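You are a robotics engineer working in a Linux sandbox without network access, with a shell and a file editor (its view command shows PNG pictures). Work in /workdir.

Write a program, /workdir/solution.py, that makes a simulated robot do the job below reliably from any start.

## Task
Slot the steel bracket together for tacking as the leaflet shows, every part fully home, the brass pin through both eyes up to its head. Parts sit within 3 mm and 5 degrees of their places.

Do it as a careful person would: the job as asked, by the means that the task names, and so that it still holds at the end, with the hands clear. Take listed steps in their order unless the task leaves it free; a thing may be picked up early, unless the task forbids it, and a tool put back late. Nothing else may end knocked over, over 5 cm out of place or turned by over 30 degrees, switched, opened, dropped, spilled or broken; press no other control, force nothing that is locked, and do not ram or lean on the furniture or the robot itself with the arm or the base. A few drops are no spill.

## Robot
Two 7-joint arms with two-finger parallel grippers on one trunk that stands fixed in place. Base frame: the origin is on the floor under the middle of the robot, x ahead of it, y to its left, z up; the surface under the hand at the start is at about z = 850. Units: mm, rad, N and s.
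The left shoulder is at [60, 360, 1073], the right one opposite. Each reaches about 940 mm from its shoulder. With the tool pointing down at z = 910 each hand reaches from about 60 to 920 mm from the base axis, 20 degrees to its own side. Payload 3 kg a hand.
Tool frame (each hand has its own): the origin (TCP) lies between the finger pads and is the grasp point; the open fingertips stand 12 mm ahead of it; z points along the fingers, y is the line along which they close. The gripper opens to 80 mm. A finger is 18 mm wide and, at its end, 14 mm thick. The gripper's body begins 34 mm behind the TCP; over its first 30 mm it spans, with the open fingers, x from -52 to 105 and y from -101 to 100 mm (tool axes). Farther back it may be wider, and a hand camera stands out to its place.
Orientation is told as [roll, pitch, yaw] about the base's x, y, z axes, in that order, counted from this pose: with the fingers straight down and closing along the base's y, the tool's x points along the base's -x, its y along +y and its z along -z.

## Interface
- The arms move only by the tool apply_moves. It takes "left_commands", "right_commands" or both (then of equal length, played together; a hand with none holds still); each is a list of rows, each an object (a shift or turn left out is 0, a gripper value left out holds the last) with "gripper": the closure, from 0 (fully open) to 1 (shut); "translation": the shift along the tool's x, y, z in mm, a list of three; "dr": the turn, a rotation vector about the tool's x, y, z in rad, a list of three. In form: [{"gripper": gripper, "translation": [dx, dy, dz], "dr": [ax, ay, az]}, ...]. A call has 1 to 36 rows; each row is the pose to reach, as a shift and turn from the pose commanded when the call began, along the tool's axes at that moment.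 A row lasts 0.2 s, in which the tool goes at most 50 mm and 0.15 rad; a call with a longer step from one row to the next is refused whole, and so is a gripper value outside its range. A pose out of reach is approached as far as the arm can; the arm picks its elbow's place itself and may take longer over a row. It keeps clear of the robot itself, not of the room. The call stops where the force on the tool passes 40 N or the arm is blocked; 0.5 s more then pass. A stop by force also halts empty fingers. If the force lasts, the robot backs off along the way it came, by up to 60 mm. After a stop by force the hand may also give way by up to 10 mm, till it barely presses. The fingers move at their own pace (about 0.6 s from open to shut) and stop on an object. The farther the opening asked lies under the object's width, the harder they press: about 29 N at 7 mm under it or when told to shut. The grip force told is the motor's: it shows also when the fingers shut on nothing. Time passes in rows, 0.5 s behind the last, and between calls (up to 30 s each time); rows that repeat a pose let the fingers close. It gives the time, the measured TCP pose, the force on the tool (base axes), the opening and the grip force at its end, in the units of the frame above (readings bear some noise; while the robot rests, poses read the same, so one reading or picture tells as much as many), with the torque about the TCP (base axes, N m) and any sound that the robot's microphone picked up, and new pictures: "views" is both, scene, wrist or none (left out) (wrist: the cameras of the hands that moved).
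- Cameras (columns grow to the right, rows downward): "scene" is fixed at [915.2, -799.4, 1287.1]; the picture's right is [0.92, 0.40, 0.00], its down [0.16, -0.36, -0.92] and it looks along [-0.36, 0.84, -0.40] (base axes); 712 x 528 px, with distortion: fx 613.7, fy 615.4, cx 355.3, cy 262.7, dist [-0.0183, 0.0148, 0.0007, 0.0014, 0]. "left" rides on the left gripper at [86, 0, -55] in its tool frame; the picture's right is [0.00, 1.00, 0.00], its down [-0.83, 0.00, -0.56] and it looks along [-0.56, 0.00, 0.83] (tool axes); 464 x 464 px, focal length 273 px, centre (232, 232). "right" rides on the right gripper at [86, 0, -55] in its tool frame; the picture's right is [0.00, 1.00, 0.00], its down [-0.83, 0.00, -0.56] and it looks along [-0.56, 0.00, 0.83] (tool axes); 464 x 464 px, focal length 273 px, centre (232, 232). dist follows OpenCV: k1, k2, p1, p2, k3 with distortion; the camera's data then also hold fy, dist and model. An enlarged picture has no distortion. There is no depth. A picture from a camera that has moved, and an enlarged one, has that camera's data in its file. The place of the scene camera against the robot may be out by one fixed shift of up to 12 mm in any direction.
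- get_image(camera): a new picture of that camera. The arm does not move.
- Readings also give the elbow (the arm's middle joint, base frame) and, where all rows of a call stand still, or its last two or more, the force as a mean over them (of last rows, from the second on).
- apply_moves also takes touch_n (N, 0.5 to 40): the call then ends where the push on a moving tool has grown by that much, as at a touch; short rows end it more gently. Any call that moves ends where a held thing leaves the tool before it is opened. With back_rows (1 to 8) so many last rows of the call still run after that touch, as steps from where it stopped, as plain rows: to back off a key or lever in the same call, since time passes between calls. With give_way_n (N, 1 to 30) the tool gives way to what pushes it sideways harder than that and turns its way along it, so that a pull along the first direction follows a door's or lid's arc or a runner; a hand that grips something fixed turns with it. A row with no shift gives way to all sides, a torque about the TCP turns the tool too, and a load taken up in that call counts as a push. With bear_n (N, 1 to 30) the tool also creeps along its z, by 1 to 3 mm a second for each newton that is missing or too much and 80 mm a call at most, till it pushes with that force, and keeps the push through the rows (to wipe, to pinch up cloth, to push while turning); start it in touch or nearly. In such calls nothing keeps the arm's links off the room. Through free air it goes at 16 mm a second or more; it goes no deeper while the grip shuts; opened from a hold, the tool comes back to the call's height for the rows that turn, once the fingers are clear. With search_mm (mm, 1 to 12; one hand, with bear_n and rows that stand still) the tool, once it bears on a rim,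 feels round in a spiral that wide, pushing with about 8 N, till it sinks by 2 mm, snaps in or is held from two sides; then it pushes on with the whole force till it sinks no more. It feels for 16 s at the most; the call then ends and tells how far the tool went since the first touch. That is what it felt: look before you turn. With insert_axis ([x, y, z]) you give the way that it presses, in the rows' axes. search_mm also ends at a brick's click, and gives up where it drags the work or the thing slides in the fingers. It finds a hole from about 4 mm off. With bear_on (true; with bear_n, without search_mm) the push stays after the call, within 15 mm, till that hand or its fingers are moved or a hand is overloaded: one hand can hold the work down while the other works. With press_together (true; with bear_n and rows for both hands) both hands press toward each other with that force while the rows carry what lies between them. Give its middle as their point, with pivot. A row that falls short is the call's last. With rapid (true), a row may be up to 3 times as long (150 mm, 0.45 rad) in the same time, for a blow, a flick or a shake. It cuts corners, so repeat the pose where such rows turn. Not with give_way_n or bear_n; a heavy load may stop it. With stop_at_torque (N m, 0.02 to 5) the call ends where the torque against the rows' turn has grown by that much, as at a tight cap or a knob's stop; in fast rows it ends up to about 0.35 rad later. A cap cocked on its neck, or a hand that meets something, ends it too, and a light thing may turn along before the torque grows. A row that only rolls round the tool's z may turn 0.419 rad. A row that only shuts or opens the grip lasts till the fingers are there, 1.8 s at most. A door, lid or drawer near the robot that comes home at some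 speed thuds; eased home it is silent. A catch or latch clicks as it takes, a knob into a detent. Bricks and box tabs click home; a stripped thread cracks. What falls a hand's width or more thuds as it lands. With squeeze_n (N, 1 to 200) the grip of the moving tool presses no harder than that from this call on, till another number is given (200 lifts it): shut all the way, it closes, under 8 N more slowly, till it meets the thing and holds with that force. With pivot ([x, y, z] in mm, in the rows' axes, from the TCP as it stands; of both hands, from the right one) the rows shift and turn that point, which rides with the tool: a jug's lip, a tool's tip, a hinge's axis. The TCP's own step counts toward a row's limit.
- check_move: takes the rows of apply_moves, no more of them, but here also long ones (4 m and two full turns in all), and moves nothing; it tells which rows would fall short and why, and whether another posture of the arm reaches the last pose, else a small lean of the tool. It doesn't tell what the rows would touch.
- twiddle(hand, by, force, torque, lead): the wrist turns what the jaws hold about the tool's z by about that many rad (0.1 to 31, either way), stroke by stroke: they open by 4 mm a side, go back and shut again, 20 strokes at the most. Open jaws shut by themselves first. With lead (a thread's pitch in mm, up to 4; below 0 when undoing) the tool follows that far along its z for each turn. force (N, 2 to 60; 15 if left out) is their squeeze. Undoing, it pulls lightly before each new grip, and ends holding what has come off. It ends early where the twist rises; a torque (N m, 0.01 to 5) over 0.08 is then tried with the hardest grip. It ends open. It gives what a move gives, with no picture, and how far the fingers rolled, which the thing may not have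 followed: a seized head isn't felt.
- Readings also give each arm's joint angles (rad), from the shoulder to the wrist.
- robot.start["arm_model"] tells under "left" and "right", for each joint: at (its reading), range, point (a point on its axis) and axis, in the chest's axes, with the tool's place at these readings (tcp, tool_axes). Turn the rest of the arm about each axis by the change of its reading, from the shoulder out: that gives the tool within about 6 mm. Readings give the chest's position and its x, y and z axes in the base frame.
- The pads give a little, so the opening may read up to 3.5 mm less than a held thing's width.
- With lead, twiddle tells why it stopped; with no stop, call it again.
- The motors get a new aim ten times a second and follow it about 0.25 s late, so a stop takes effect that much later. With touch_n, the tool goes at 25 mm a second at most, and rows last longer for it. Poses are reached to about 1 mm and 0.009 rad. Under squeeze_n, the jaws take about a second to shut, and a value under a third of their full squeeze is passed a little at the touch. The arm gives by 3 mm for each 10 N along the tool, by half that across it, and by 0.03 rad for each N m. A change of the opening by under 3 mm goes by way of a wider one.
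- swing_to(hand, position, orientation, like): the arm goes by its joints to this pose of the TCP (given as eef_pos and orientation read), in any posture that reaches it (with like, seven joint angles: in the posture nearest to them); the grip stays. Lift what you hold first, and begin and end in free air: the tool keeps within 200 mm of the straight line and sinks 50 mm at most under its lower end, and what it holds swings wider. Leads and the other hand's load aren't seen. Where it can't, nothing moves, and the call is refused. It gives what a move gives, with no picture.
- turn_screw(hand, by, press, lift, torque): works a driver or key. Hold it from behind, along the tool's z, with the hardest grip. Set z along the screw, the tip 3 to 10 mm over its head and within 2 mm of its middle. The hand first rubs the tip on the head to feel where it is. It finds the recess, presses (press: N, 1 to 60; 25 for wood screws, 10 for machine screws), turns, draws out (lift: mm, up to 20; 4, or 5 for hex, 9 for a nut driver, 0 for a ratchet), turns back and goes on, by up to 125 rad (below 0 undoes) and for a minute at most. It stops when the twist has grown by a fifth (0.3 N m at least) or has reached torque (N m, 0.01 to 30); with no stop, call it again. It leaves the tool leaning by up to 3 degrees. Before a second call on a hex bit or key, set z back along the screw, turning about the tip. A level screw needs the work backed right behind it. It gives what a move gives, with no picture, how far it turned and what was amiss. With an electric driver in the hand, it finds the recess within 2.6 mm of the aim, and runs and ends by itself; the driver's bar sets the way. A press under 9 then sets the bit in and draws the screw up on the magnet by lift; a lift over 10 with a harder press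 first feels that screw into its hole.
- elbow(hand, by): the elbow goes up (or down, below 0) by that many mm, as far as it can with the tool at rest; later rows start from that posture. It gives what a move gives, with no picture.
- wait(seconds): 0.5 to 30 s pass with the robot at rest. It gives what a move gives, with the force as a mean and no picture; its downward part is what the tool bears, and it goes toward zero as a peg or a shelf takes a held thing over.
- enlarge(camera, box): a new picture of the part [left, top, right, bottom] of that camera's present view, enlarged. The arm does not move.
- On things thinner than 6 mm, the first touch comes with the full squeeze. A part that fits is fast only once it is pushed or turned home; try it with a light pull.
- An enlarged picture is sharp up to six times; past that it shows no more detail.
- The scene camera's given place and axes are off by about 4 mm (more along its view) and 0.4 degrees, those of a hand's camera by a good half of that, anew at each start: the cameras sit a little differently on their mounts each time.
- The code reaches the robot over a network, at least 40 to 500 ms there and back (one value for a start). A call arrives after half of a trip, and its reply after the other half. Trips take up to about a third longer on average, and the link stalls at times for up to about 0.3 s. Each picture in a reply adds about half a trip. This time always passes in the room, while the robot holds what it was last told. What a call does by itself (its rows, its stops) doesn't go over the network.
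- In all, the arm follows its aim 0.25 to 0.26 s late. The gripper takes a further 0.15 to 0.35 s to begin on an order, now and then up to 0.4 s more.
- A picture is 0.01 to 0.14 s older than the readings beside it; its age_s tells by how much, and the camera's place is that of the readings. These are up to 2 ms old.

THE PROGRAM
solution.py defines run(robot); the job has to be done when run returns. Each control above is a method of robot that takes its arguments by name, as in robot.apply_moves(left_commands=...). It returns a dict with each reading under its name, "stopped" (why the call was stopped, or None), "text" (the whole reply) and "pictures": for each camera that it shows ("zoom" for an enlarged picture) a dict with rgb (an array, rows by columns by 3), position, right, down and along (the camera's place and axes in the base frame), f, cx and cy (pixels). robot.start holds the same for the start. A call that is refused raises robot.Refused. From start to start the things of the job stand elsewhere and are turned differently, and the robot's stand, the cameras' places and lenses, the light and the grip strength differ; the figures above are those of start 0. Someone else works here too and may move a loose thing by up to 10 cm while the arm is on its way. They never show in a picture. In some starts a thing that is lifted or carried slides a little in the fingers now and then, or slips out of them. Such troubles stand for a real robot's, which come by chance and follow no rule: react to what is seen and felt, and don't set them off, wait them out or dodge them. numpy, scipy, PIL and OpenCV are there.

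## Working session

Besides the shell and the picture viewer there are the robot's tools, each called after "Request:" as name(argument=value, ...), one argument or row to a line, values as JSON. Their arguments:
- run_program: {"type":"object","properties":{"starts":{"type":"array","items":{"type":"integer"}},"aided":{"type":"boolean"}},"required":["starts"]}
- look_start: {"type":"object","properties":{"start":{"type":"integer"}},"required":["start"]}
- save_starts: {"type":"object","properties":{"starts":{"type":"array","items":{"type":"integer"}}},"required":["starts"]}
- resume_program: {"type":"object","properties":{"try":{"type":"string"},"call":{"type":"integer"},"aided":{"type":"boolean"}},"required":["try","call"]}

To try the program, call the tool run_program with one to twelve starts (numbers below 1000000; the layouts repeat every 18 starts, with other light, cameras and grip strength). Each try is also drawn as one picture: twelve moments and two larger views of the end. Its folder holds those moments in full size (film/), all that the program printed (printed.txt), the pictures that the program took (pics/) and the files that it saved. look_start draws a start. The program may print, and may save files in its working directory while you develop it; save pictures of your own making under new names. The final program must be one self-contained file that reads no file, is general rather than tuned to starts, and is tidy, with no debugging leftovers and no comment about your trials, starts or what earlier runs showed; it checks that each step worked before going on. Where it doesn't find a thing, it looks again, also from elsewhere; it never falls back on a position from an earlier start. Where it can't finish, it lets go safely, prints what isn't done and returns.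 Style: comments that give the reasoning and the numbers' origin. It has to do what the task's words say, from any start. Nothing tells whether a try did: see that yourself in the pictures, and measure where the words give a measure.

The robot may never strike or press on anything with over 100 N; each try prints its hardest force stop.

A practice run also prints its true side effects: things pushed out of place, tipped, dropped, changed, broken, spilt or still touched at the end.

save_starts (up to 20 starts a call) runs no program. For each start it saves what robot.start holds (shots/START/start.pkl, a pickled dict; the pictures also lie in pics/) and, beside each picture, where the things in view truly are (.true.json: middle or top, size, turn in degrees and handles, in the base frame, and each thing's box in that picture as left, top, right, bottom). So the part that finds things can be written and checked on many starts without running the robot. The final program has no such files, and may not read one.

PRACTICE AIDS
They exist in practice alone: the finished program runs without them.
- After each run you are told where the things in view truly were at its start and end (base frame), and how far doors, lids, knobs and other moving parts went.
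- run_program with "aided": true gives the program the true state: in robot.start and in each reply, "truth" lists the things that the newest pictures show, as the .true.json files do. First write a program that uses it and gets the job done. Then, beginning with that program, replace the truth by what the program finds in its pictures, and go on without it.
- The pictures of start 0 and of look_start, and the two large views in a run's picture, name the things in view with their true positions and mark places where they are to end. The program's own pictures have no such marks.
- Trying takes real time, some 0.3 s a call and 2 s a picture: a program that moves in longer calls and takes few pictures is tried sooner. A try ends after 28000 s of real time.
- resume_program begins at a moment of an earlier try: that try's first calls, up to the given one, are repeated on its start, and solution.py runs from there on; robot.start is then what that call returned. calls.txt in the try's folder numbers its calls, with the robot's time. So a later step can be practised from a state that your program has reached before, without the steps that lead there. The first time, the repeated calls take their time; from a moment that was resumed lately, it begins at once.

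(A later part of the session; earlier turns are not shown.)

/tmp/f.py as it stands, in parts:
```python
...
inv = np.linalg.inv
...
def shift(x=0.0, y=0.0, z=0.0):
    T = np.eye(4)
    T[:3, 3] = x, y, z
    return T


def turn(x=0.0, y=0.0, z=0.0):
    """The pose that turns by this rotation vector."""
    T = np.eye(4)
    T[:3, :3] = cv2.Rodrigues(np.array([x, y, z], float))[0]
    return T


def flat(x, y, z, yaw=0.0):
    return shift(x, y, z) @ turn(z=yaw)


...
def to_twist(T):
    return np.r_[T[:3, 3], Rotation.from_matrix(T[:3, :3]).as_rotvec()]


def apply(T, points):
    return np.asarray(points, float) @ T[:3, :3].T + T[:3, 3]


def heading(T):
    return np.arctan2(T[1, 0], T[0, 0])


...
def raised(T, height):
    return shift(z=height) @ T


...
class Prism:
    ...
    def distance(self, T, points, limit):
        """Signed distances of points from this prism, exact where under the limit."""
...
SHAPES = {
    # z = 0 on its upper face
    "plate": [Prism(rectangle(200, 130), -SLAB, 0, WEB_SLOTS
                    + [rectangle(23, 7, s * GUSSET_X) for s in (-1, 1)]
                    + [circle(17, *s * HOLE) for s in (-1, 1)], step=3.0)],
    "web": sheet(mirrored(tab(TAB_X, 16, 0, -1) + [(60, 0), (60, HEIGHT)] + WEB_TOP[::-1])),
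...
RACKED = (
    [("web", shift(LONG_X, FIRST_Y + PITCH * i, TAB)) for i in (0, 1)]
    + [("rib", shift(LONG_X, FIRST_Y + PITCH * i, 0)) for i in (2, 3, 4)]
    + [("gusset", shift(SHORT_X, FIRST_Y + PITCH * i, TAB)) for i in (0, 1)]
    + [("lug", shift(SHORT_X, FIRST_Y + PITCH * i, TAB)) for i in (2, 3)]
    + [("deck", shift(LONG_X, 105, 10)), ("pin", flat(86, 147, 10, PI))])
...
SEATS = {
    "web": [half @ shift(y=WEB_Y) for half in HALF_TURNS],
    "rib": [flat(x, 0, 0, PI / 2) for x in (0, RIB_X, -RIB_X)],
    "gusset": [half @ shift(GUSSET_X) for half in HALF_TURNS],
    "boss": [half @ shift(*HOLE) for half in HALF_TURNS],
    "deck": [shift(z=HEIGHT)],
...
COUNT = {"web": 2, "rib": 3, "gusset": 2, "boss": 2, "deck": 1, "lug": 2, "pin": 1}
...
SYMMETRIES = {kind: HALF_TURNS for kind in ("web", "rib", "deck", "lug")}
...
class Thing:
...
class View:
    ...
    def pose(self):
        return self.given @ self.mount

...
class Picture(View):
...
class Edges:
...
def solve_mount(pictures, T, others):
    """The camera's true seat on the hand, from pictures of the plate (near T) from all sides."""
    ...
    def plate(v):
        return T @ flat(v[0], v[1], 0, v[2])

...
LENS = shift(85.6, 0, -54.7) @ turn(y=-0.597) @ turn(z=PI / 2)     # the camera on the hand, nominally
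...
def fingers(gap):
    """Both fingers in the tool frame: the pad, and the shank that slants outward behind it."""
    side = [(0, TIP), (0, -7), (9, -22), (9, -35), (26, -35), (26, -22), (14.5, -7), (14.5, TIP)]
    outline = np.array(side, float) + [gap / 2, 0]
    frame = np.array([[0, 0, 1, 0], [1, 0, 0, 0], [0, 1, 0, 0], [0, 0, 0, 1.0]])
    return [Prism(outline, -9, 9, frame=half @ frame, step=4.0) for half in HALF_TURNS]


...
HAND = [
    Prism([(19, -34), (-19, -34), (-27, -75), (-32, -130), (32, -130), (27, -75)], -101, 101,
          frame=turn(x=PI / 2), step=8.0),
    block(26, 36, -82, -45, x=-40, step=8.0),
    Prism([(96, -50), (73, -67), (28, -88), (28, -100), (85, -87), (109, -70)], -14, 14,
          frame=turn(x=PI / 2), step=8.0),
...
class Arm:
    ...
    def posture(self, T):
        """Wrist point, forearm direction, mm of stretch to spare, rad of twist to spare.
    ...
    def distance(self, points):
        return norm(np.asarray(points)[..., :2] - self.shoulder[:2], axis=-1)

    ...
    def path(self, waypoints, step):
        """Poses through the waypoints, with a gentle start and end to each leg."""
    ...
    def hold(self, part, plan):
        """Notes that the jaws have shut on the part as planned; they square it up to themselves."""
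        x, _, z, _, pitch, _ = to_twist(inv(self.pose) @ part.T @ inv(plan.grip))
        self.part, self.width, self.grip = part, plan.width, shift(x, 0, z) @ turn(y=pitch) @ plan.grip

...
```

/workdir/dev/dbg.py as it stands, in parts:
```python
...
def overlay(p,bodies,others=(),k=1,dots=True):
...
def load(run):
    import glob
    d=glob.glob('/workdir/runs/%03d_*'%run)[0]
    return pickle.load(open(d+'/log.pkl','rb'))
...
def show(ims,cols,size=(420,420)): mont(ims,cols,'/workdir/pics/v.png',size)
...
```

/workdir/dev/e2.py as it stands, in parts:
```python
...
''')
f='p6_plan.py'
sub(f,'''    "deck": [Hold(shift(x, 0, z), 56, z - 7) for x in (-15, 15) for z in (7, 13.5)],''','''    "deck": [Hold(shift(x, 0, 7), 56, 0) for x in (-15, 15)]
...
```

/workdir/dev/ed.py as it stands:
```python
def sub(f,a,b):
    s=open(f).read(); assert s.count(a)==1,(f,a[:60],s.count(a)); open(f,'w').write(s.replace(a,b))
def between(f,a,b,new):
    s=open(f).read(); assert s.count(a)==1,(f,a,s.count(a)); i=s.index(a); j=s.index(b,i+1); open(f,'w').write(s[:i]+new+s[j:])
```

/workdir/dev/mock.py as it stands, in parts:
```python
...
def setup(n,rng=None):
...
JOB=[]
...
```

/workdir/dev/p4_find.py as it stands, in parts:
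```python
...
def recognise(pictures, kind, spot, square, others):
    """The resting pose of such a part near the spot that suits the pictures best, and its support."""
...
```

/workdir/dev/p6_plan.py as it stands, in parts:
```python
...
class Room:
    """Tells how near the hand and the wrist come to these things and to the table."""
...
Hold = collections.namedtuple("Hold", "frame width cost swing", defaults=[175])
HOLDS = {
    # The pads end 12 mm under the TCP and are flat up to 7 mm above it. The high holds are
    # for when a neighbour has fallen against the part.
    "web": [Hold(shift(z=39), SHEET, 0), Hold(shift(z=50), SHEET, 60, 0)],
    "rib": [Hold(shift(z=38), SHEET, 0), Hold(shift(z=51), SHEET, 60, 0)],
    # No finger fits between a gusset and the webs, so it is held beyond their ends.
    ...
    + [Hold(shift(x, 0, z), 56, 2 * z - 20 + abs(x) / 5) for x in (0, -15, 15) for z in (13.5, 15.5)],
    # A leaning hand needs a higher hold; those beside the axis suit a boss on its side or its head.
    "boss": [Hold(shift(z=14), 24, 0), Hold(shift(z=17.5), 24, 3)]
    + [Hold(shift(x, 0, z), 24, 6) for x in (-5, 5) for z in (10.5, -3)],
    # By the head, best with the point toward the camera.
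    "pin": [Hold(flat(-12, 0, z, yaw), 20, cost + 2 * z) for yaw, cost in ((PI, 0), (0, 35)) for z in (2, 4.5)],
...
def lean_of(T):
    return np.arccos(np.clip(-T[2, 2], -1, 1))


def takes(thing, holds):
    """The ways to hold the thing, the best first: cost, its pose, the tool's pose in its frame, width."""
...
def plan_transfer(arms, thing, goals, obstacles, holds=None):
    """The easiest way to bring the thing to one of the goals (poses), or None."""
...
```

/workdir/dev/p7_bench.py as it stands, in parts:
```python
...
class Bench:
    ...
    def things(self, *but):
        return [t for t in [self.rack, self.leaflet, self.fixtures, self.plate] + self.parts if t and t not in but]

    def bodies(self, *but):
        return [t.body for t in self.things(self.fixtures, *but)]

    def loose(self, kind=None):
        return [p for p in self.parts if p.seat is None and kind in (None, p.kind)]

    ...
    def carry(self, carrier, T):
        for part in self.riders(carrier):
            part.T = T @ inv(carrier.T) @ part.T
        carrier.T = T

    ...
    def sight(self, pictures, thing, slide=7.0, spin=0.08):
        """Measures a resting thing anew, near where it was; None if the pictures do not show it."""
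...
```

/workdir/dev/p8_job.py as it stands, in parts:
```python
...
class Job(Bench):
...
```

```bash
cd /workdir/runs/028_start139; cat printed.txt; ls pics | wc -l; ls -la pics | tail -3; cd ../028_start145; ls pics | grep png | tail -95 | sed 's/.png//' | tr '\n' ' '; echo; ls -la pics | tail -2; cd /workdir/dev; cat mock.py | head -70; cat h2.py | head -40
```

```text
Stopped: it is taking too long. Not done: gusset, boss, boss, deck, lug, lug, pin.
452
-rw-r--r-- 1 agent agent 277885 Jan  1  1970 789_zoom.png
-rw-r--r-- 1 agent agent    197 Jan  1  1970 791_zoom.json
-rw-r--r-- 1 agent agent 275315 Jan  1  1970 791_zoom.png
329_left 331_left 332_left 334_left 335_left 340_left 341_left 343_zoom 351_left 354_right 356_right 358_right 360_right 362_right 366_zoom 369_left 371_zoom 373_zoom 376_zoom 378_left 380_zoom 382_left 384_zoom 386_zoom 388_left 391_left 393_left 395_zoom 397_left 399_zoom 401_zoom 403_zoom 406_zoom 408_zoom 410_zoom 412_zoom 414_left 416_zoom 418_left 421_left 424_right 426_right 428_right 431_left 433_zoom 435_zoom 438_left 440_left 442_left 445_left 447_zoom 449_zoom 451_zoom 453_zoom 456_zoom 458_left 460_zoom 462_zoom 464_zoom 466_left 468_zoom 470_left 472_zoom 475_left 478_zoom 480_zoom 482_zoom 484_left 487_right 489_right 491_right 495_left 498_left 500_left 502_zoom 504_zoom 506_zoom 508_left 510_left 513_left 515_zoom 517_zoom 519_left 521_zoom 523_left 525_zoom 527_zoom 529_zoom 531_zoom 534_zoom 536_zoom 538_zoom 540_left 542_zoom 544_left 
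-rw-r--r-- 1 agent agent    197 Jan  1  1970 544_left.json
-rw-r--r-- 1 agent agent 264309 Jan  1  1970 544_left.png
# kinematic dry run of the planner on the saved layouts
from dbg import *
import json,time,traceback
NOTES=[]
def _f(v): return np.array2string(v,precision=1,suppress_small=True) if isinstance(v,np.ndarray) else ('%.2f'%v if isinstance(v,(float,np.floating)) else str(v))
def note(*a): NOTES.append(' '.join(map(_f,a)))
import dbg; dbg.note=note
class R: pass
def truth_of(n):
    out={}
    for f in glob.glob(f'/workdir/shots/{n}/pics/*.true.json'):
        d=json.load(open(f)); d=d['things'] if isinstance(d,dict) else d
        for t in d: out[t['name'],tuple(t['centre'])]=t
    return list(out.values())
try: LEAF=pickle.load(open('/workdir/dev/leaf.pkl','rb'))
except Exception: LEAF={17:shift(190,218,-12)}
import os; SIGN=int(os.environ.get('SIGN',1))
def setup(n,rng=None):
    r=R(); r.start=pickle.load(open(f'/workdir/shots/{n}/start.pkl','rb')); self=Job(r)
    tr=truth_of(n); get=lambda k:[t for t in tr if k in t['name']]
    yaw=np.radians(get('web')[0]['yaw']); pin=get('pin')[0]
    T=flat(*pin['centre'][:2],862,yaw)@shift(-72.5,-147)
    self.rack=Thing('rack',T); self.leaflet=Thing('leaflet',T@LEAF.get(n,shift(190,190,-12))); self.fixtures=Thing('fixtures',T); self.clutter=np.zeros(CHART.shape[:2])
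    t=get('foot')[0]; self.plate=Thing('plate',flat(*t['centre'][:2],858,np.radians(t['yaw'])))
    self.parts=[Thing(k,T@t) for k,t in RACKED]
    for t in get('boss'):
        if t['tilt']>45: self.parts.append(Thing('boss',flat(*t['centre'][:2],862,np.radians(t['yaw'])+SIGN*PI/2)@turn(y=-PI/2)@shift(z=-3.5)))
        else: self.parts.append(Thing('boss',shift(*t['centre'])@shift(z=-3.5)))
    assert len(get('boss'))==2,n
    return self
STAT=dict(rows=0,worst=99,reach=0)
JOB=[]
def play(self,poses,gap=None,**o):
    job=JOB[0]
    if gap is not None and gap>0: self.gap=gap
    if gap==0: self.gap=job.want-1
    if 'bear_n' not in o and 'touch_n' not in o and CHECK:
        room=Room(job.things(self.part))
        for T in poses:
            r=room(self,T,self.gap); s=min(self.posture(T)[2:3])
            if r<0 and norm(T[:3,3]-self.pose[:3,3])>1 and not job.towing: NOTES.append('!! room %.1f at %s'%(r,T[:3,3].round())); STAT['worst']=min(STAT['worst'],r)
            if s<-4: NOTES.append('!! reach %.1f at %s'%(s,T[:3,3].round())); STAT['reach']=min(STAT['reach'],s)
    STAT['rows']+=len(poses)+3
    self.pose=self.aim=poses[-1]; self.reply={'stopped':None}
    if self.part: self.part.T=self.pose@self.grip
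import os; CHECK=bool(os.environ.get("CHECK"))
Arm.play=play; Arm.picture=lambda self,points=None:None
Bench.sight=lambda self,p,thing,*a,**k: thing.T
Bench.sight_load=lambda *a,**k:None
def cal(self,arm): arm.calibrated=True
Bench.calibrate=cal
_pick=Job.grasp
def pick(self,thing,plan): self.want=plan.width; _pick(self,thing,plan)
Job.grasp=pick
_tow=Job.tow
def tow(self,*a):
    self.towing=True; _tow(self,*a); self.towing=False
Job.tow=tow; Job.towing=False
def lower(self,arm,home,*a): arm.play([home@inv(arm.grip)],touch_n=1); return True
Job.lower=Job.slide_pin=lower
Job.bare=lambda s,spot:True
def dry(job,verbose=False):
    JOB[:]=[job]; NOTES.clear(); STAT.update(rows=0,worst=99,reach=0); t0=time.time(); err=''
    job.arms[0].calibrated=True
    try:
        for kind,count in COUNT.items():
            while len(job.seated(kind))<count:
                job.install(kind)
                if sum(n.startswith('set down') for n in NOTES)>6: raise Trouble('loop')
    except Trouble as e: err=repr(e)
from mock import *
import re,gc
job=setup(4); JOB[:]=[job]
for a in job.arms: a.calibrated=True
Job.hand_over=lambda s,a,b:None; Job.pick=lambda *a:None; Job.set_down=lambda *a:None; job.want=1; job.examine=lambda p:None
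try: S=pickle.load(open('states.pkl','rb'))
except Exception:
    S=[]
    for d in sorted(glob.glob('/workdir/runs/02[0-2]_start*')):
        try: N=open(d+'/notes.txt').read()
        except Exception: continue
        idx=[(int(i),k) for i,k in re.findall(r'\[(\d+)\] examined (web|rib|gusset|lug|deck)',N)]
        if not idx or 'start63' in d: continue
        L=pickle.load(open(d+'/log.pkl','rb'))
        for i,k in idx:
            if i+1>=len(L): continue
            th=L[i+1]['things']; 
            for j,(kk,T,h) in enumerate(th):
                if kk==k and T[2,2]<.95 and not h and all(s[0]!=d or norm(s[2][s[3]][1][:3,3]-T[:3,3])>12 for s in S): S.append((d,i,th,j))
        del L; gc.collect()
    pickle.dump(S,open('states.pkl','wb'))
sel=[int(a) for a in sys.argv[1:]]
for n,(d,i,th,j) in enumerate(S):
    if sel and n not in sel: continue
    things=[Thing(k,T) for k,T,_ in th]; part=things[j]
    job.rack,job.leaflet,job.fixtures,job.plate=things[:4]; job.parts=things[4:]
    if norm(job.plate.place[:2]-[768,105])<10: job.plate.T=flat(605,-323,858,.7)
    for p in job.parts:
        for s in SEATS[p.kind]:
            if in_place(p,job.plate.T@s): p.seat=s
    NOTES.clear(); t0=time.time(); m=apply(inv(job.rack.T),part.middle).round(); tilt=np.degrees(np.arccos(part.T[2,2])); out=[]
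    for step in range(3):
        NOTES.clear()
        if sel: print('   ',apply(inv(job.rack.T),part.middle).round(),part.middle.round(),'goals',len(job.empty_rails(part)),[(p.arm.side[0],round(p.cost),p.width) for p in plan_lifts(job.arms,part,Room(job.things(part)))][:14],[p.kind for p in job.loose(part.kind) if p is not part and plan_transfer(job.arms,p,[job.plate.T@s for s in job.free_seats(p.kind)],job.things(p))])
        try: job.stand_up(part)
        except Trouble as e: out.append(str(e)); break
        out+=[x for x in NOTES if x[:4] in('STAN','PUSH')]
        if out[-1].startswith('STAN'): break
    print(n,d[-11:],part.kind,m,'t%.0f'%tilt,out,'%.0fs'%(time.time()-t0),flush=True)
    if sel: print([(p.kind,apply(inv(job.rack.T),p.middle).round().tolist()) for p in job.loose() if p.kind in('rib','web','boss')])
```

```bash
cd /workdir/dev; cat mont.py; cat > sheet.py <<'E'
import sys,glob,cv2,numpy as np,json,os
from PIL import Image
d=sys.argv[1]; a,b,st=map(int,sys.argv[2:5]); sz=int(sys.argv[5]) if len(sys.argv)>5 else 160
fs=[f for f in sorted(glob.glob(f'/workdir/runs/{d}/pics/*.png')) if a<=int(os.path.basename(f).split('_')[0])<=b][::st]
cols=1600//sz; rows=(len(fs)+cols-1)//cols; out=np.zeros((rows*sz,cols*sz,3),np.uint8)
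for k,f in enumerate(fs):
    im=cv2.resize(cv2.imread(f),(sz,sz),interpolation=cv2.INTER_AREA); cv2.putText(im,os.path.basename(f)[:5],(2,12),0,.45,(0,255,255)); out[k//cols*sz:][:sz,k%cols*sz:][:,:sz]=im
cv2.imwrite('/workdir/pics/v.png',out); print(len(fs))
E
python3 sheet.py 028_start139 200 800 4
```

```text
import cv2,numpy as np,pickle,sys
def mont(ims,cols,out,size=None):
    if size: ims=[cv2.resize(i,size,interpolation=cv2.INTER_AREA) for i in ims]
    h=max(i.shape[0] for i in ims); w=max(i.shape[1] for i in ims)
    rows=(len(ims)+cols-1)//cols
    M=np.zeros((rows*h,cols*w,3),np.uint8)
    for k,i in enumerate(ims):
        if i.ndim==2: i=np.dstack([i]*3)
        M[k//cols*h:k//cols*h+i.shape[0],k%cols*w:k%cols*w+i.shape[1]]=i
    cv2.imwrite(out,M[...,::-1])
if __name__=='__main__':
    L=pickle.load(open(sys.argv[1]+'/log.pkl','rb'))
    idx=eval(sys.argv[2]); cols=int(sys.argv[3])
    sz=eval(sys.argv[4]) if len(sys.argv)>4 else None
    ims=[]
    for i in idx:
        im=L[i]['rgb'].copy(); cv2.putText(im,f"{i} {L[i]['tag']}",(5,20),0,.6,(255,255,0),1); ims.append(im)
    mont(ims,cols,'/workdir/pics/v.png',sz)
41
```

View /workdir/pics/v.png

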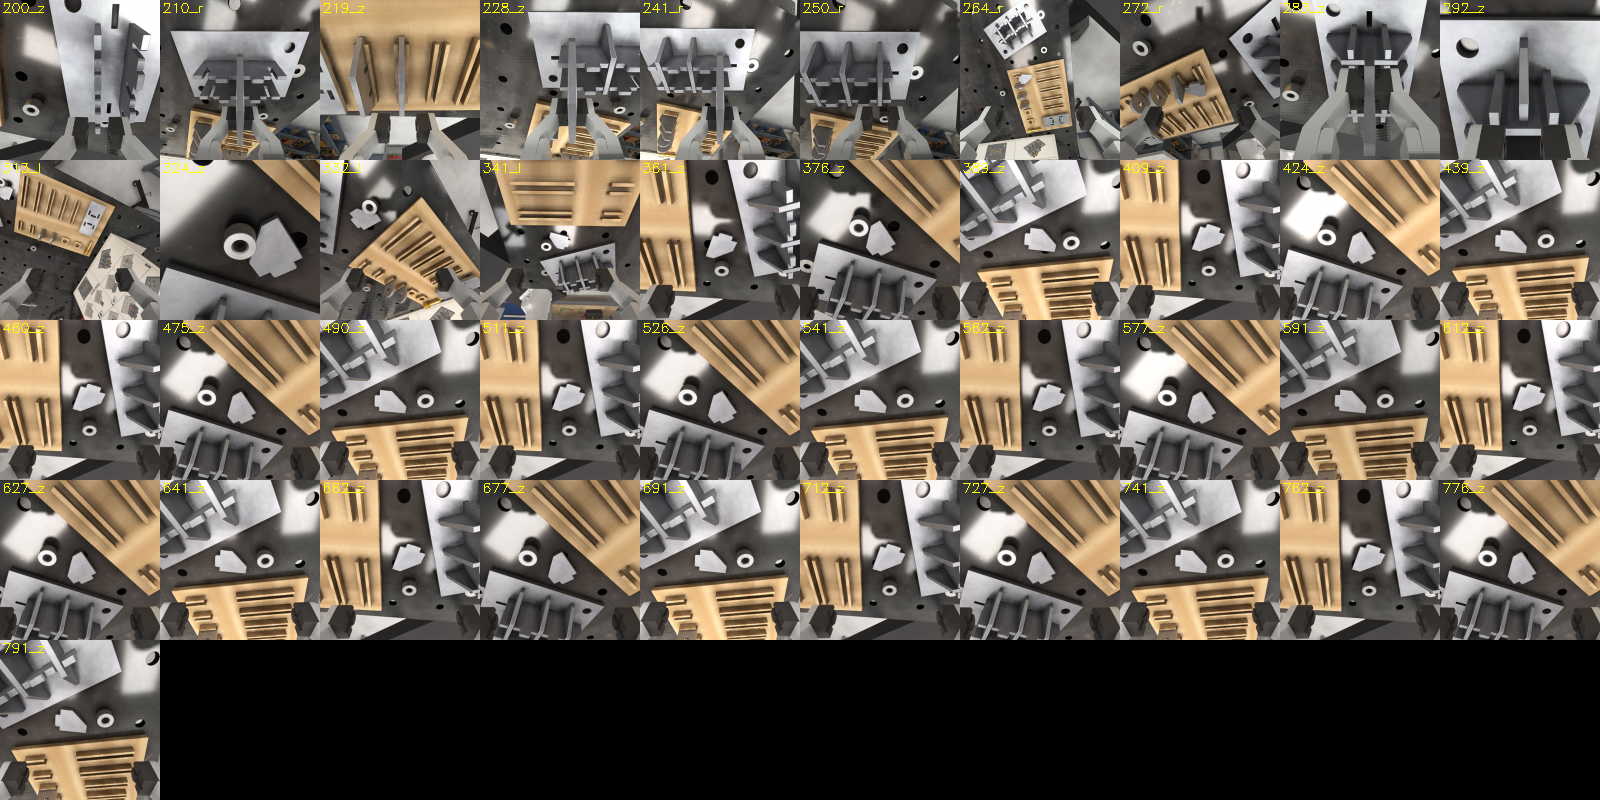

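```bash
cd /workdir/dev; python3 sheet.py 028_start145 390 545 1 160; python3 -c "import mujoco" 2>&1 | tail -1
```

```text
70
```

View /workdir/pics/v.png

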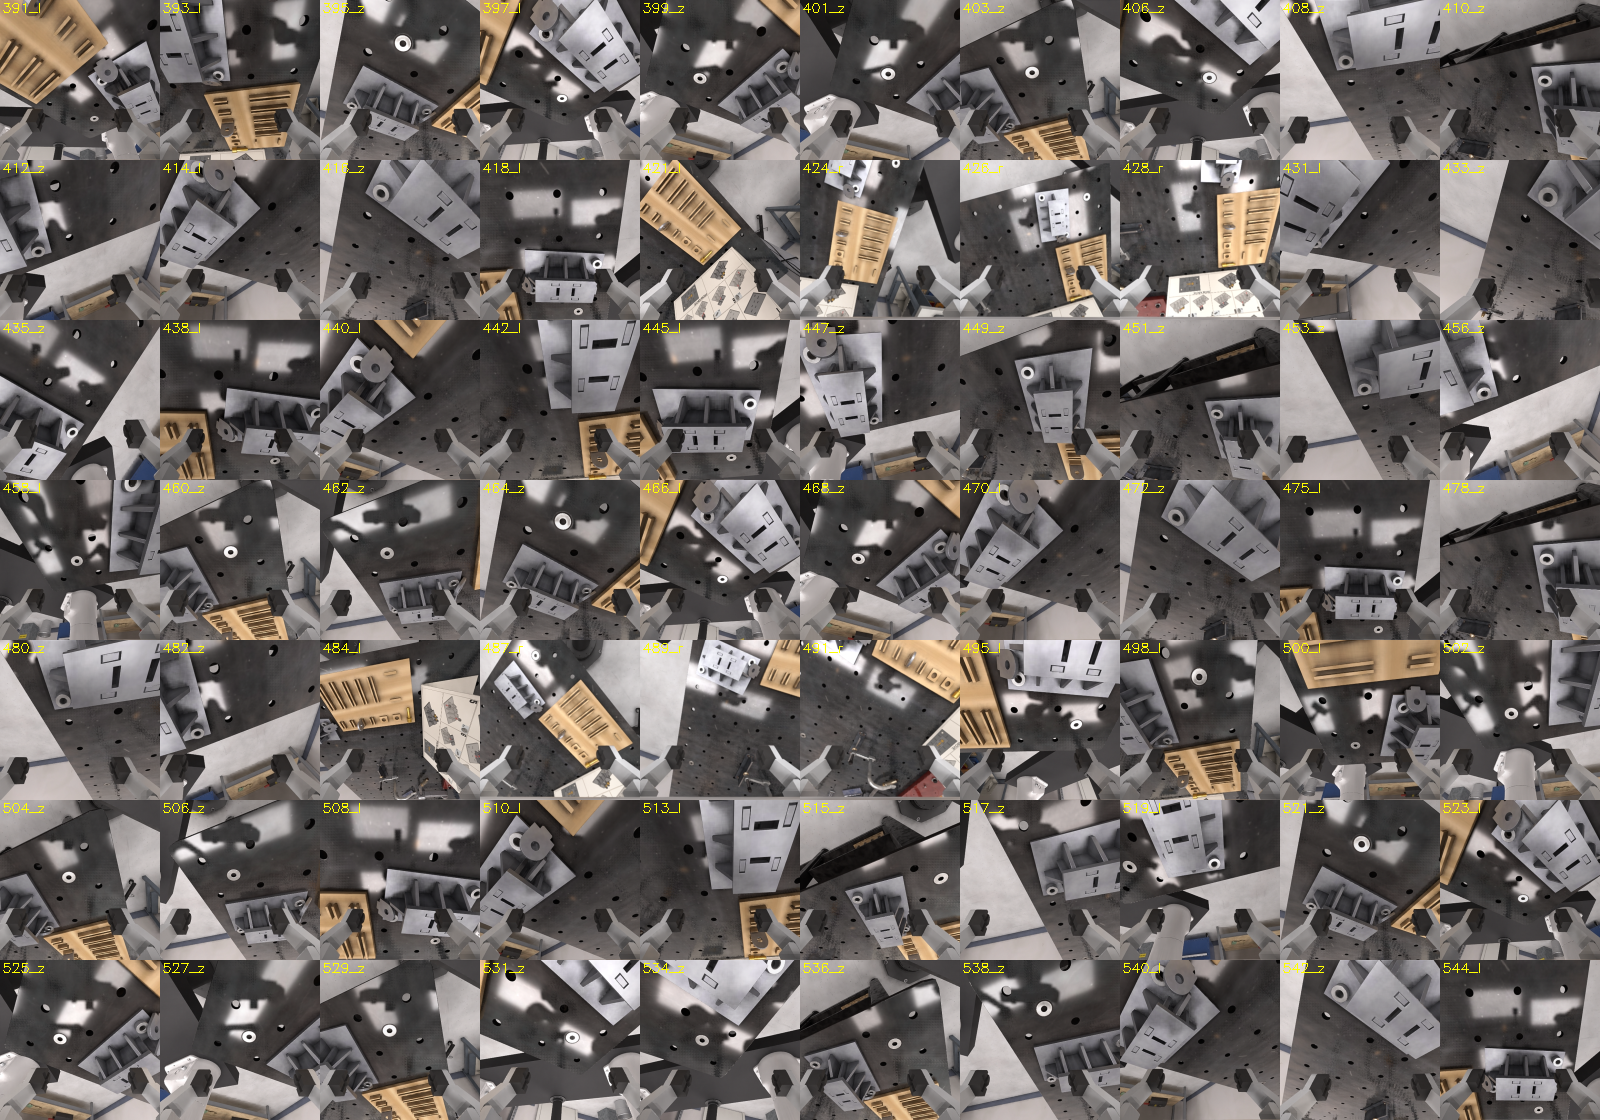

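```bash
cd /workdir/dev; cat > k1.py <<'E'
from mock import *
job=setup(5); JOB[:]=[job]
for a in job.arms: a.calibrated=True
print(job.rack.place,job.leaflet.place)
job.plate.T=flat(489,-221,858,np.radians(123))
for k in('web','rib','gusset'):
    for p,s in zip(job.loose(k),SEATS[k]): p.seat=s; p.T=job.plate.T@s
b0,b=job.loose('boss'); b0.seat=SEATS['boss'][0]; b0.T=job.plate.T@b0.seat
b.T=shift(892,-30,857.5)
print(apply(inv(job.rack.T),b.place),apply(inv(job.leaflet.T),b.place),[a.distance(b.place) for a in job.arms])
room=Room(job.things(b)); res=[]
for base,turned,tool,w in takes(b,HOLDS['boss']):
    T=turned@tool
    for a in job.arms:
        st=np.min([a.posture(raised(T,h))[2:] for h in (0,80)],axis=0)
        if st[0]>-25 and st[1]>0: res.append((round(st[0]),round(a.posture(T)[2]),a.side,round(lean_of(T),2),tool[:3,3].round(1).tolist(),round(room(a,T,40),1),round(Room([],True)(a,T,40),1),round(Room([job.leaflet],False)(a,T,40),1),round(Room([job.fixtures],False)(a,T,40),1)))
res=[r for r in res if r[6]>0]
for r in sorted(res)[::-1][:25]: print(r)
E
python3 k1.py
```

```text
[615.79   84.321 862.   ] [884.491  84.321 850.   ]
[276.147 114.473  -4.5  ] [ 86.147 -75.527   7.5  ] [np.float64(895.2996882206538), np.float64(919.1705576920966)]
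(-2, -2, 'right', np.float64(0.87), [5.0, 0.0, 10.5], np.float64(3.4), np.float64(3.4), 20.0, 20.0)
(-5, -5, 'right', np.float64(0.87), [0.0, 0.0, 17.5], np.float64(10.4), np.float64(10.4), 20.0, 20.0)
(-6, -6, 'right', np.float64(0.87), [0.0, 0.0, 14.0], np.float64(6.9), np.float64(6.9), 20.0, 20.0)
(-6, -6, 'right', np.float64(0.79), [0.0, 0.0, 17.5], np.float64(10.2), np.float64(10.2), 20.0, 20.0)
(-6, -6, 'right', np.float64(0.79), [0.0, 0.0, 14.0], np.float64(6.7), np.float64(6.7), 20.0, 20.0)
(-6, -6, 'right', np.float64(0.7), [5.0, 0.0, 10.5], np.float64(3.0), np.float64(3.0), 20.0, 20.0)
(-7, -7, 'right', np.float64(0.79), [5.0, 0.0, 10.5], np.float64(3.2), np.float64(3.2), 20.0, 20.0)
(-8, -8, 'right', np.float64(0.79), [5.0, 0.0, 10.5], np.float64(3.2), np.float64(3.2), 20.0, 20.0)
(-9, -8, 'right', np.float64(0.87), [-5.0, 0.0, 10.5], np.float64(3.4), np.float64(3.4), 20.0, 20.0)
(-10, -10, 'right', np.float64(0.79), [0.0, 0.0, 17.5], np.float64(10.2), np.float64(10.2), 20.0, 20.0)
(-10, -10, 'right', np.float64(0.7), [0.0, 0.0, 17.5], np.float64(10.0), np.float64(10.0), 20.0, 20.0)
(-10, -10, 'right', np.float64(0.7), [0.0, 0.0, 17.5], np.float64(1.6), np.float64(1.6), 20.0, 20.0)
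(-11, 1, 'right', np.float64(0.87), [5.0, 0.0, 10.5], np.float64(3.4), np.float64(3.4), 20.0, 20.0)
(-11, -2, 'right', np.float64(0.87), [0.0, 0.0, 17.5], np.float64(10.4), np.float64(10.4), 20.0, 20.0)
(-11, -3, 'right', np.float64(0.87), [0.0, 0.0, 14.0], np.float64(6.9), np.float64(6.9), 20.0, 20.0)
(-11, -11, 'right', np.float64(0.87), [-5.0, 0.0, 10.5], np.float64(3.4), np.float64(3.4), 20.0, 20.0)
(-11, -11, 'right', np.float64(0.79), [0.0, 0.0, 14.0], np.float64(6.7), np.float64(6.7), 20.0, 20.0)
(-11, -11, 'right', np.float64(0.79), [-5.0, 0.0, 10.5], np.float64(3.2), np.float64(3.2), 20.0, 20.0)
(-11, -11, 'right', np.float64(0.7), [0.0, 0.0, 17.5], np.float64(1.6), np.float64(1.6), 20.0, 20.0)
(-11, -11, 'right', np.float64(0.7), [0.0, 0.0, 14.0], np.float64(6.5), np.float64(6.5), 20.0, 20.0)
(-13, -13, 'right', np.float64(0.7), [5.0, 0.0, 10.5], np.float64(3.0), np.float64(3.0), 20.0, 20.0)
(-13, -13, 'right', np.float64(0.61), [5.0, 0.0, 10.5], np.float64(3.0), np.float64(3.0), 20.0, 20.0)
(-13, -13, 'right', np.float64(0.61), [-5.0, 0.0, 10.5], np.float64(3.0), np.float64(3.0), 20.0, 20.0)
(-14, -14, 'right', np.float64(0.61), [5.0, 0.0, 10.5], np.float64(3.0), np.float64(3.0), 20.0, 20.0)
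(-14, -14, 'right', np.float64(0.61), [-5.0, 0.0, 10.5], np.float64(3.0), np.float64(3.0), 20.0, 20.0)
```

```bash
cd /workdir/dev; cat > e9.py <<'E'
from ed import *
sub('p6_plan.py','''    # A leaning hand needs a higher hold; those beside the axis suit a boss on its side or its head.
    "boss": [Hold(shift(z=14), 24, 0), Hold(shift(z=17.5), 24, 3)]
    + [Hold(shift(x, 0, z), 24, 6) for x in (-5, 5) for z in (10.5, -3)],
''','''    # A leaning hand needs a higher hold. Those beside the axis suit a boss on its side or its head,
    # and with the last ones the fingertips get at one that is almost out of reach.
    "boss": [Hold(shift(z=14), 24, 0), Hold(shift(z=17.5), 24, 3)]
    + [Hold(shift(x, 0, z), 24, 6) for x in (-5, 5) for z in (10.5, -3)]
    + [Hold(shift(x, 0, 10) @ turn(y=x / 12), 24, 30, 5) for x in (-10, 10)],
''')
E
python3 e9.py; cat >> k1.py <<'E'
for x in (892,896,900):
    b.T=shift(x,-30,857.5); t0=time.time(); goals=[job.plate.T@SEATS['boss'][1]@s for s in SYMMETRIES['boss']]
    p=plan_transfer(job.arms,b,goals,job.things(b)); print(x,p and (p.cost,inv(p.grip)[:3,3],lean_of(p.turned@inv(p.grip))),time.time()-t0)
E
sed -i 's/\[:25\]/[:4]/' k1.py; python3 k1.py; sed -n 1,58p p3_vision.py; python3 sheet.py 028_start145 322 392 1 266
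```

```text
[615.79   84.321 862.   ] [884.491  84.321 850.   ]
[276.147 114.473  -4.5  ] [ 86.147 -75.527   7.5  ] [np.float64(895.2996882206538), np.float64(919.1705576920966)]
(0, 0, 'right', np.float64(0.83), [10.0, 0.0, 10.0], np.float64(2.8), np.float64(2.8), 20.0, 20.0)
(-2, -2, 'right', np.float64(0.87), [5.0, 0.0, 10.5], np.float64(3.4), np.float64(3.4), 20.0, 20.0)
(-5, -5, 'right', np.float64(0.87), [0.0, 0.0, 17.5], np.float64(10.4), np.float64(10.4), 20.0, 20.0)
(-5, -5, 'right', np.float64(0.75), [10.0, 0.0, 10.0], np.float64(2.6), np.float64(2.6), 20.0, 20.0)
892 None 1.4657983779907227
896 None 1.0999491214752197
900 None 1.3906807899475098
# ---------------------------------------------------------------------------
# Vision: the edges of a solid are drawn into the pictures, and its pose is
# moved until they lie on the pictures' edges. A "body" is a shape and its pose.
# ---------------------------------------------------------------------------
FOUND = 0.38    # support: a true pose has 0.5 to 0.9 of its edges confirmed, a false one under 0.3
FAINT = 0.27    # enough for the rack and the leaflet: they are large, and many of their edges are weak
SURE = 0.52     # more than the plate gets with only two of its sides in place


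def edge_field(image):
    """Each pixel's edge as a vector at twice its angle (so that the sign of the
    contrast drops out), of length near 1 on the crest of any clear edge."""
    xx = yy = xy = 0
    # Steel against wood differs more in hue than in brightness.
    for channel in (image.mean(2), 1.5 * (image[..., 0] - image[..., 2])):
        gx, gy = (cv2.Sobel(channel, cv2.CV_32F, *d, scale=1 / 8) for d in ((1, 0), (0, 1)))
        xx, yy, xy = xx + gx * gx, yy + gy * gy, xy + gx * gy
    energy = xx + yy + 1e-6
    noise = max(0.35 ** 2, float(np.percentile(energy, 40)))
    crest = energy / cv2.dilate(energy, np.ones((3, 3), np.uint8))
    return np.dstack([xx - yy, 2 * xy]) * (crest / (energy + 25 * noise))[..., None]


def doubled(normals):
    return np.c_[normals[:, 0] ** 2 - normals[:, 1] ** 2, 2 * normals[:, 0] * normals[:, 1]]


class View:
    """What a camera at this pose can show; blockers are the hand's own fingers."""

    def __init__(self, given, f, size, mount, blockers=()):
        self.given, self.mount = given, mount   # the pose as told, and its correction
        self.f, self.size, self.centre = f, np.array(size), np.array(size) / 2
        self.blockers = list(blockers)

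    @property
    def pose(self):
        return self.given @ self.mount

    def project(self, points, pose=None):
        p = apply(inv(self.pose if pose is None else pose), points)
        return self.centre + self.f * p[..., :2] / np.maximum(p[..., 2:], 1.0)

    def shows(self, points, others=(), border=4):
        """Which points are inside the picture and not behind one of the other bodies."""
        uv, eye = self.project(points), self.pose[:3, 3]
        seen = ((uv > border) & (uv < self.size - border)).all(1)
        for shape, T in list(others) + self.blockers:
            for prism in shape:
                k = np.flatnonzero(seen)
                seen[k] = ~prism.hides(T, eye, points[k])
        return seen


class Picture(View):
    def __init__(self, data, mount):
        u, _, vt = np.linalg.svd(np.column_stack([data["right"], data["down"], data["along"]]))
        given = shift(*data["position"])
27
```

View /workdir/pics/v.png

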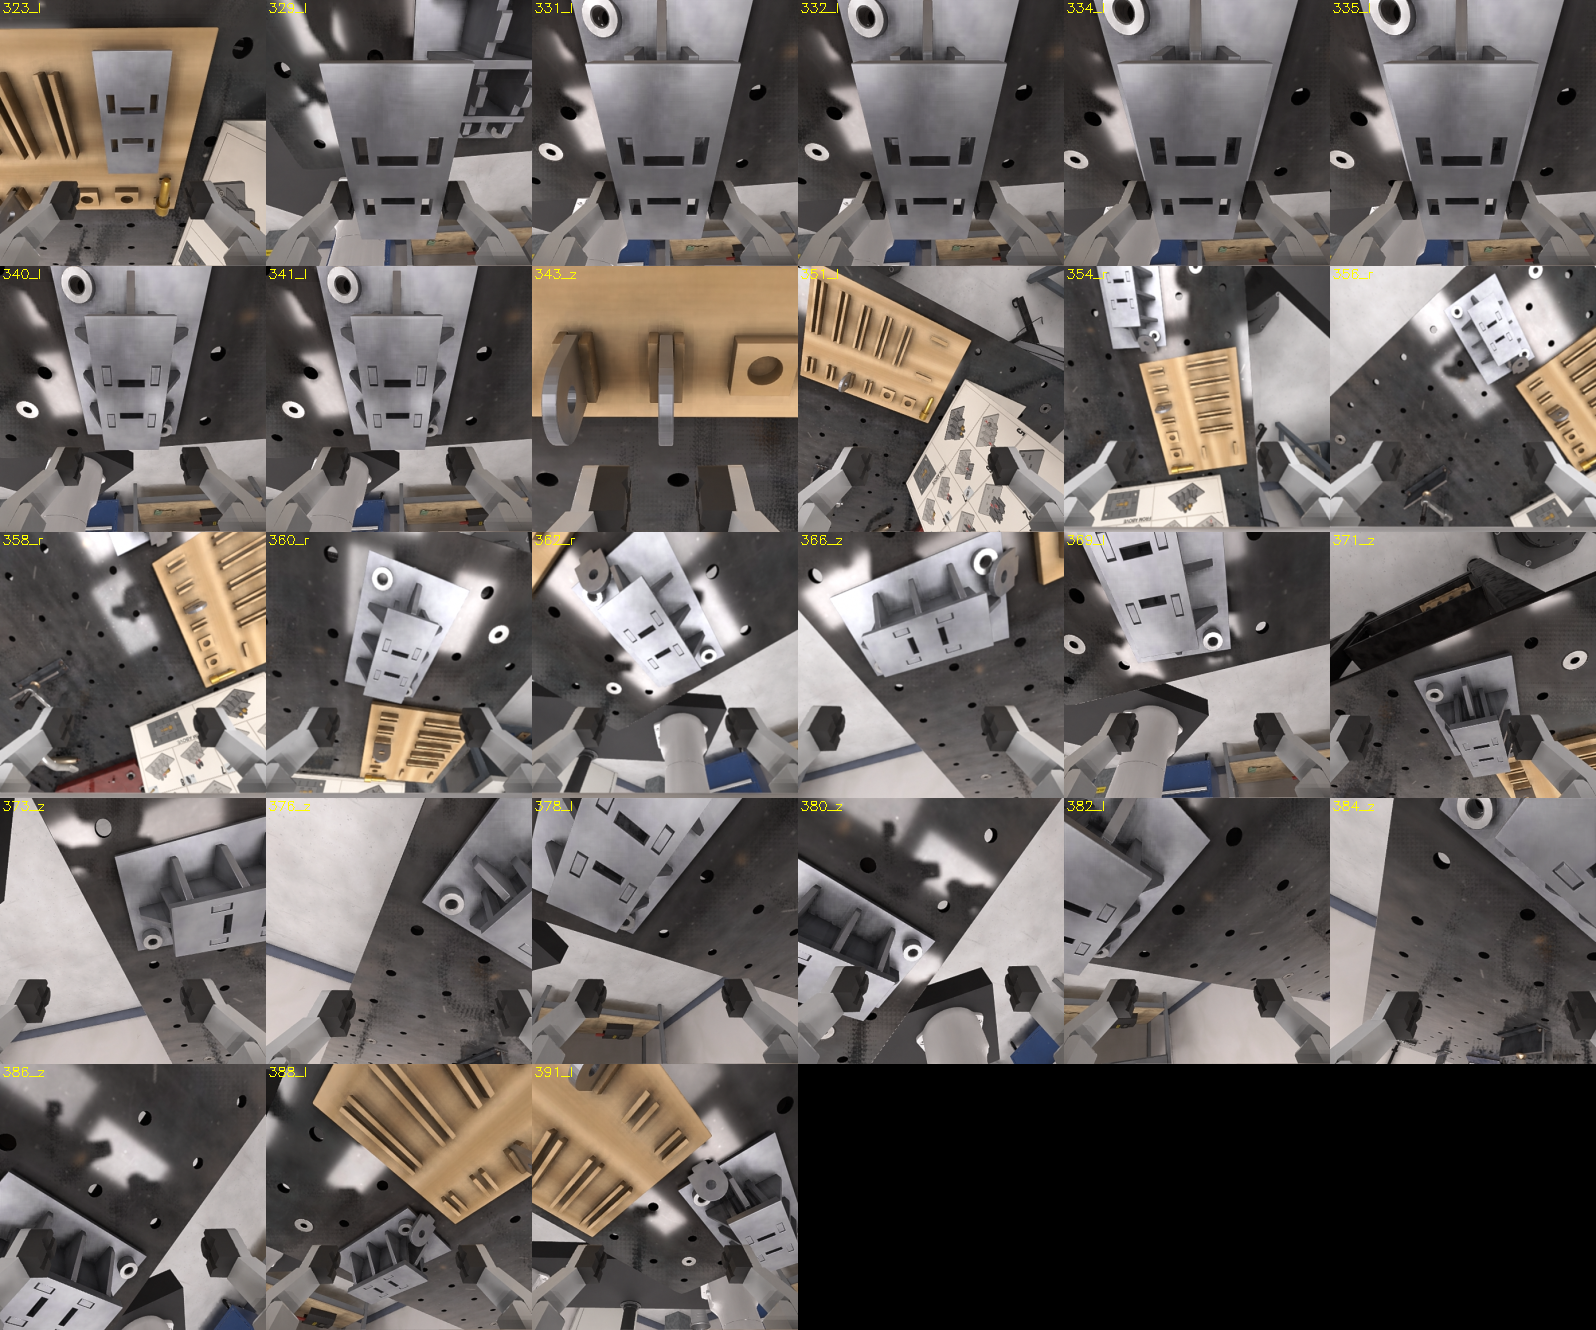

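```bash
cd /workdir/dev; cat > real.py <<'E'
from dbg import *
import json,time,dbg
dbg.note=lambda *a:None
def rp(run,i,mount=None):
    f=glob.glob(f'/workdir/runs/{run}/pics/{i:03d}_*.png')[0]; d=json.load(open(f[:-4]+'.json')); d['rgb']=cv2.imread(f)[...,::-1].copy()
    p=Picture(d,np.eye(4) if mount is None else mount); p.blockers=[(fingers(80)+HAND[:1],p.given@inv(LENS))]; return p
def bench(rack,plate,seated,racked):
    b=Job.__new__(Job); b.rack=Thing('rack',rack); b.fixtures=Thing('fixtures',rack); b.leaflet=Thing('leaflet',rack@shift(190,210,-12)); b.plate=Thing('plate',plate); b.parts=[]; b.last_seen=[]; b.arms=[]
    for k,i in seated: p=Thing(k,plate@SEATS[k][i]); p.seat=SEATS[k][i]; b.parts.append(p)
    for i in racked: b.parts.append(Thing(RACKED[i][0],rack@RACKED[i][1]))
    return b
def ALL(*ks): return [(k,i) for k in ks for i in range(COUNT[k])]
E
cat > k2.py <<'E'
from real import *
R='028_start145'
b=bench(flat(605,32,862,np.radians(-45)),flat(457,-254,858,np.radians(-141.7)),ALL('web','rib','gusset','boss','deck'),[7,10])
ml,T=solve_mount([rp(R,i) for i in (388,391,395,447,449,418)],b.plate.T,b.bodies(b.plate)); print(to_twist(ml),to_twist(inv(b.plate.T)@T)); b.carry(b.plate,T)
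mr,T=solve_mount([rp(R,i) for i in (356,360,362,366,426)],b.plate.T,b.bodies(b.plate)); print(to_twist(mr),to_twist(inv(b.plate.T)@T))
b.sight([rp(R,354,mr),rp(R,424,mr)],b.rack)
pickle.dump((b.rack.T,b.plate.T,ml,mr),open('s145.pkl','wb')); ims=[]
for idx,m in(((388,391,393),ml),((360,362,366),mr)):
    P=[rp(R,i,m) for i in idx]; t0=time.time()
    A=sum(np.eye(3)-np.outer(p.pose[:3,2],p.pose[:3,2]) for p in P); c=np.linalg.solve(A,sum((np.eye(3)-np.outer(p.pose[:3,2],p.pose[:3,2]))@p.pose[:3,3] for p in P)); print('aim',c)
    T,q=recognise(P,'lug',np.array([517,-177,869.]),heading(b.rack.T),b.bodies()); print(Thing('lug',T).middle,T[:3,1],T[:3,2],q,time.time()-t0)
    ims+=[overlay(p,[(SHAPES['lug'],T)],b.bodies()) for p in P]
pickle.dump(T,open('lug145.pkl','wb'))
show(ims,3,(500,500))
E
python3 k2.py
```

```text
[ 0.887 -2.517 -2.708  0.005 -0.001  0.004] [-0.443 -0.604  0.     0.     0.    -0.001]
[-0.557  1.658 -0.15   0.003 -0.002  0.005] [ 0.507 -0.491  0.     0.     0.    -0.   ]
aim [ 481.843 -122.215  853.889]
[ 517.276 -176.348  868.612] [-0.576 -0.339 -0.744] [-0.574 -0.479  0.664] 0.7797738069325544 5.4813055992126465
aim [ 443.739 -264.492  937.579]
[ 516.667 -176.095  867.966] [-0.56  -0.345 -0.753] [-0.586 -0.478  0.654] 0.6989598797772362 5.128565788269043
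```

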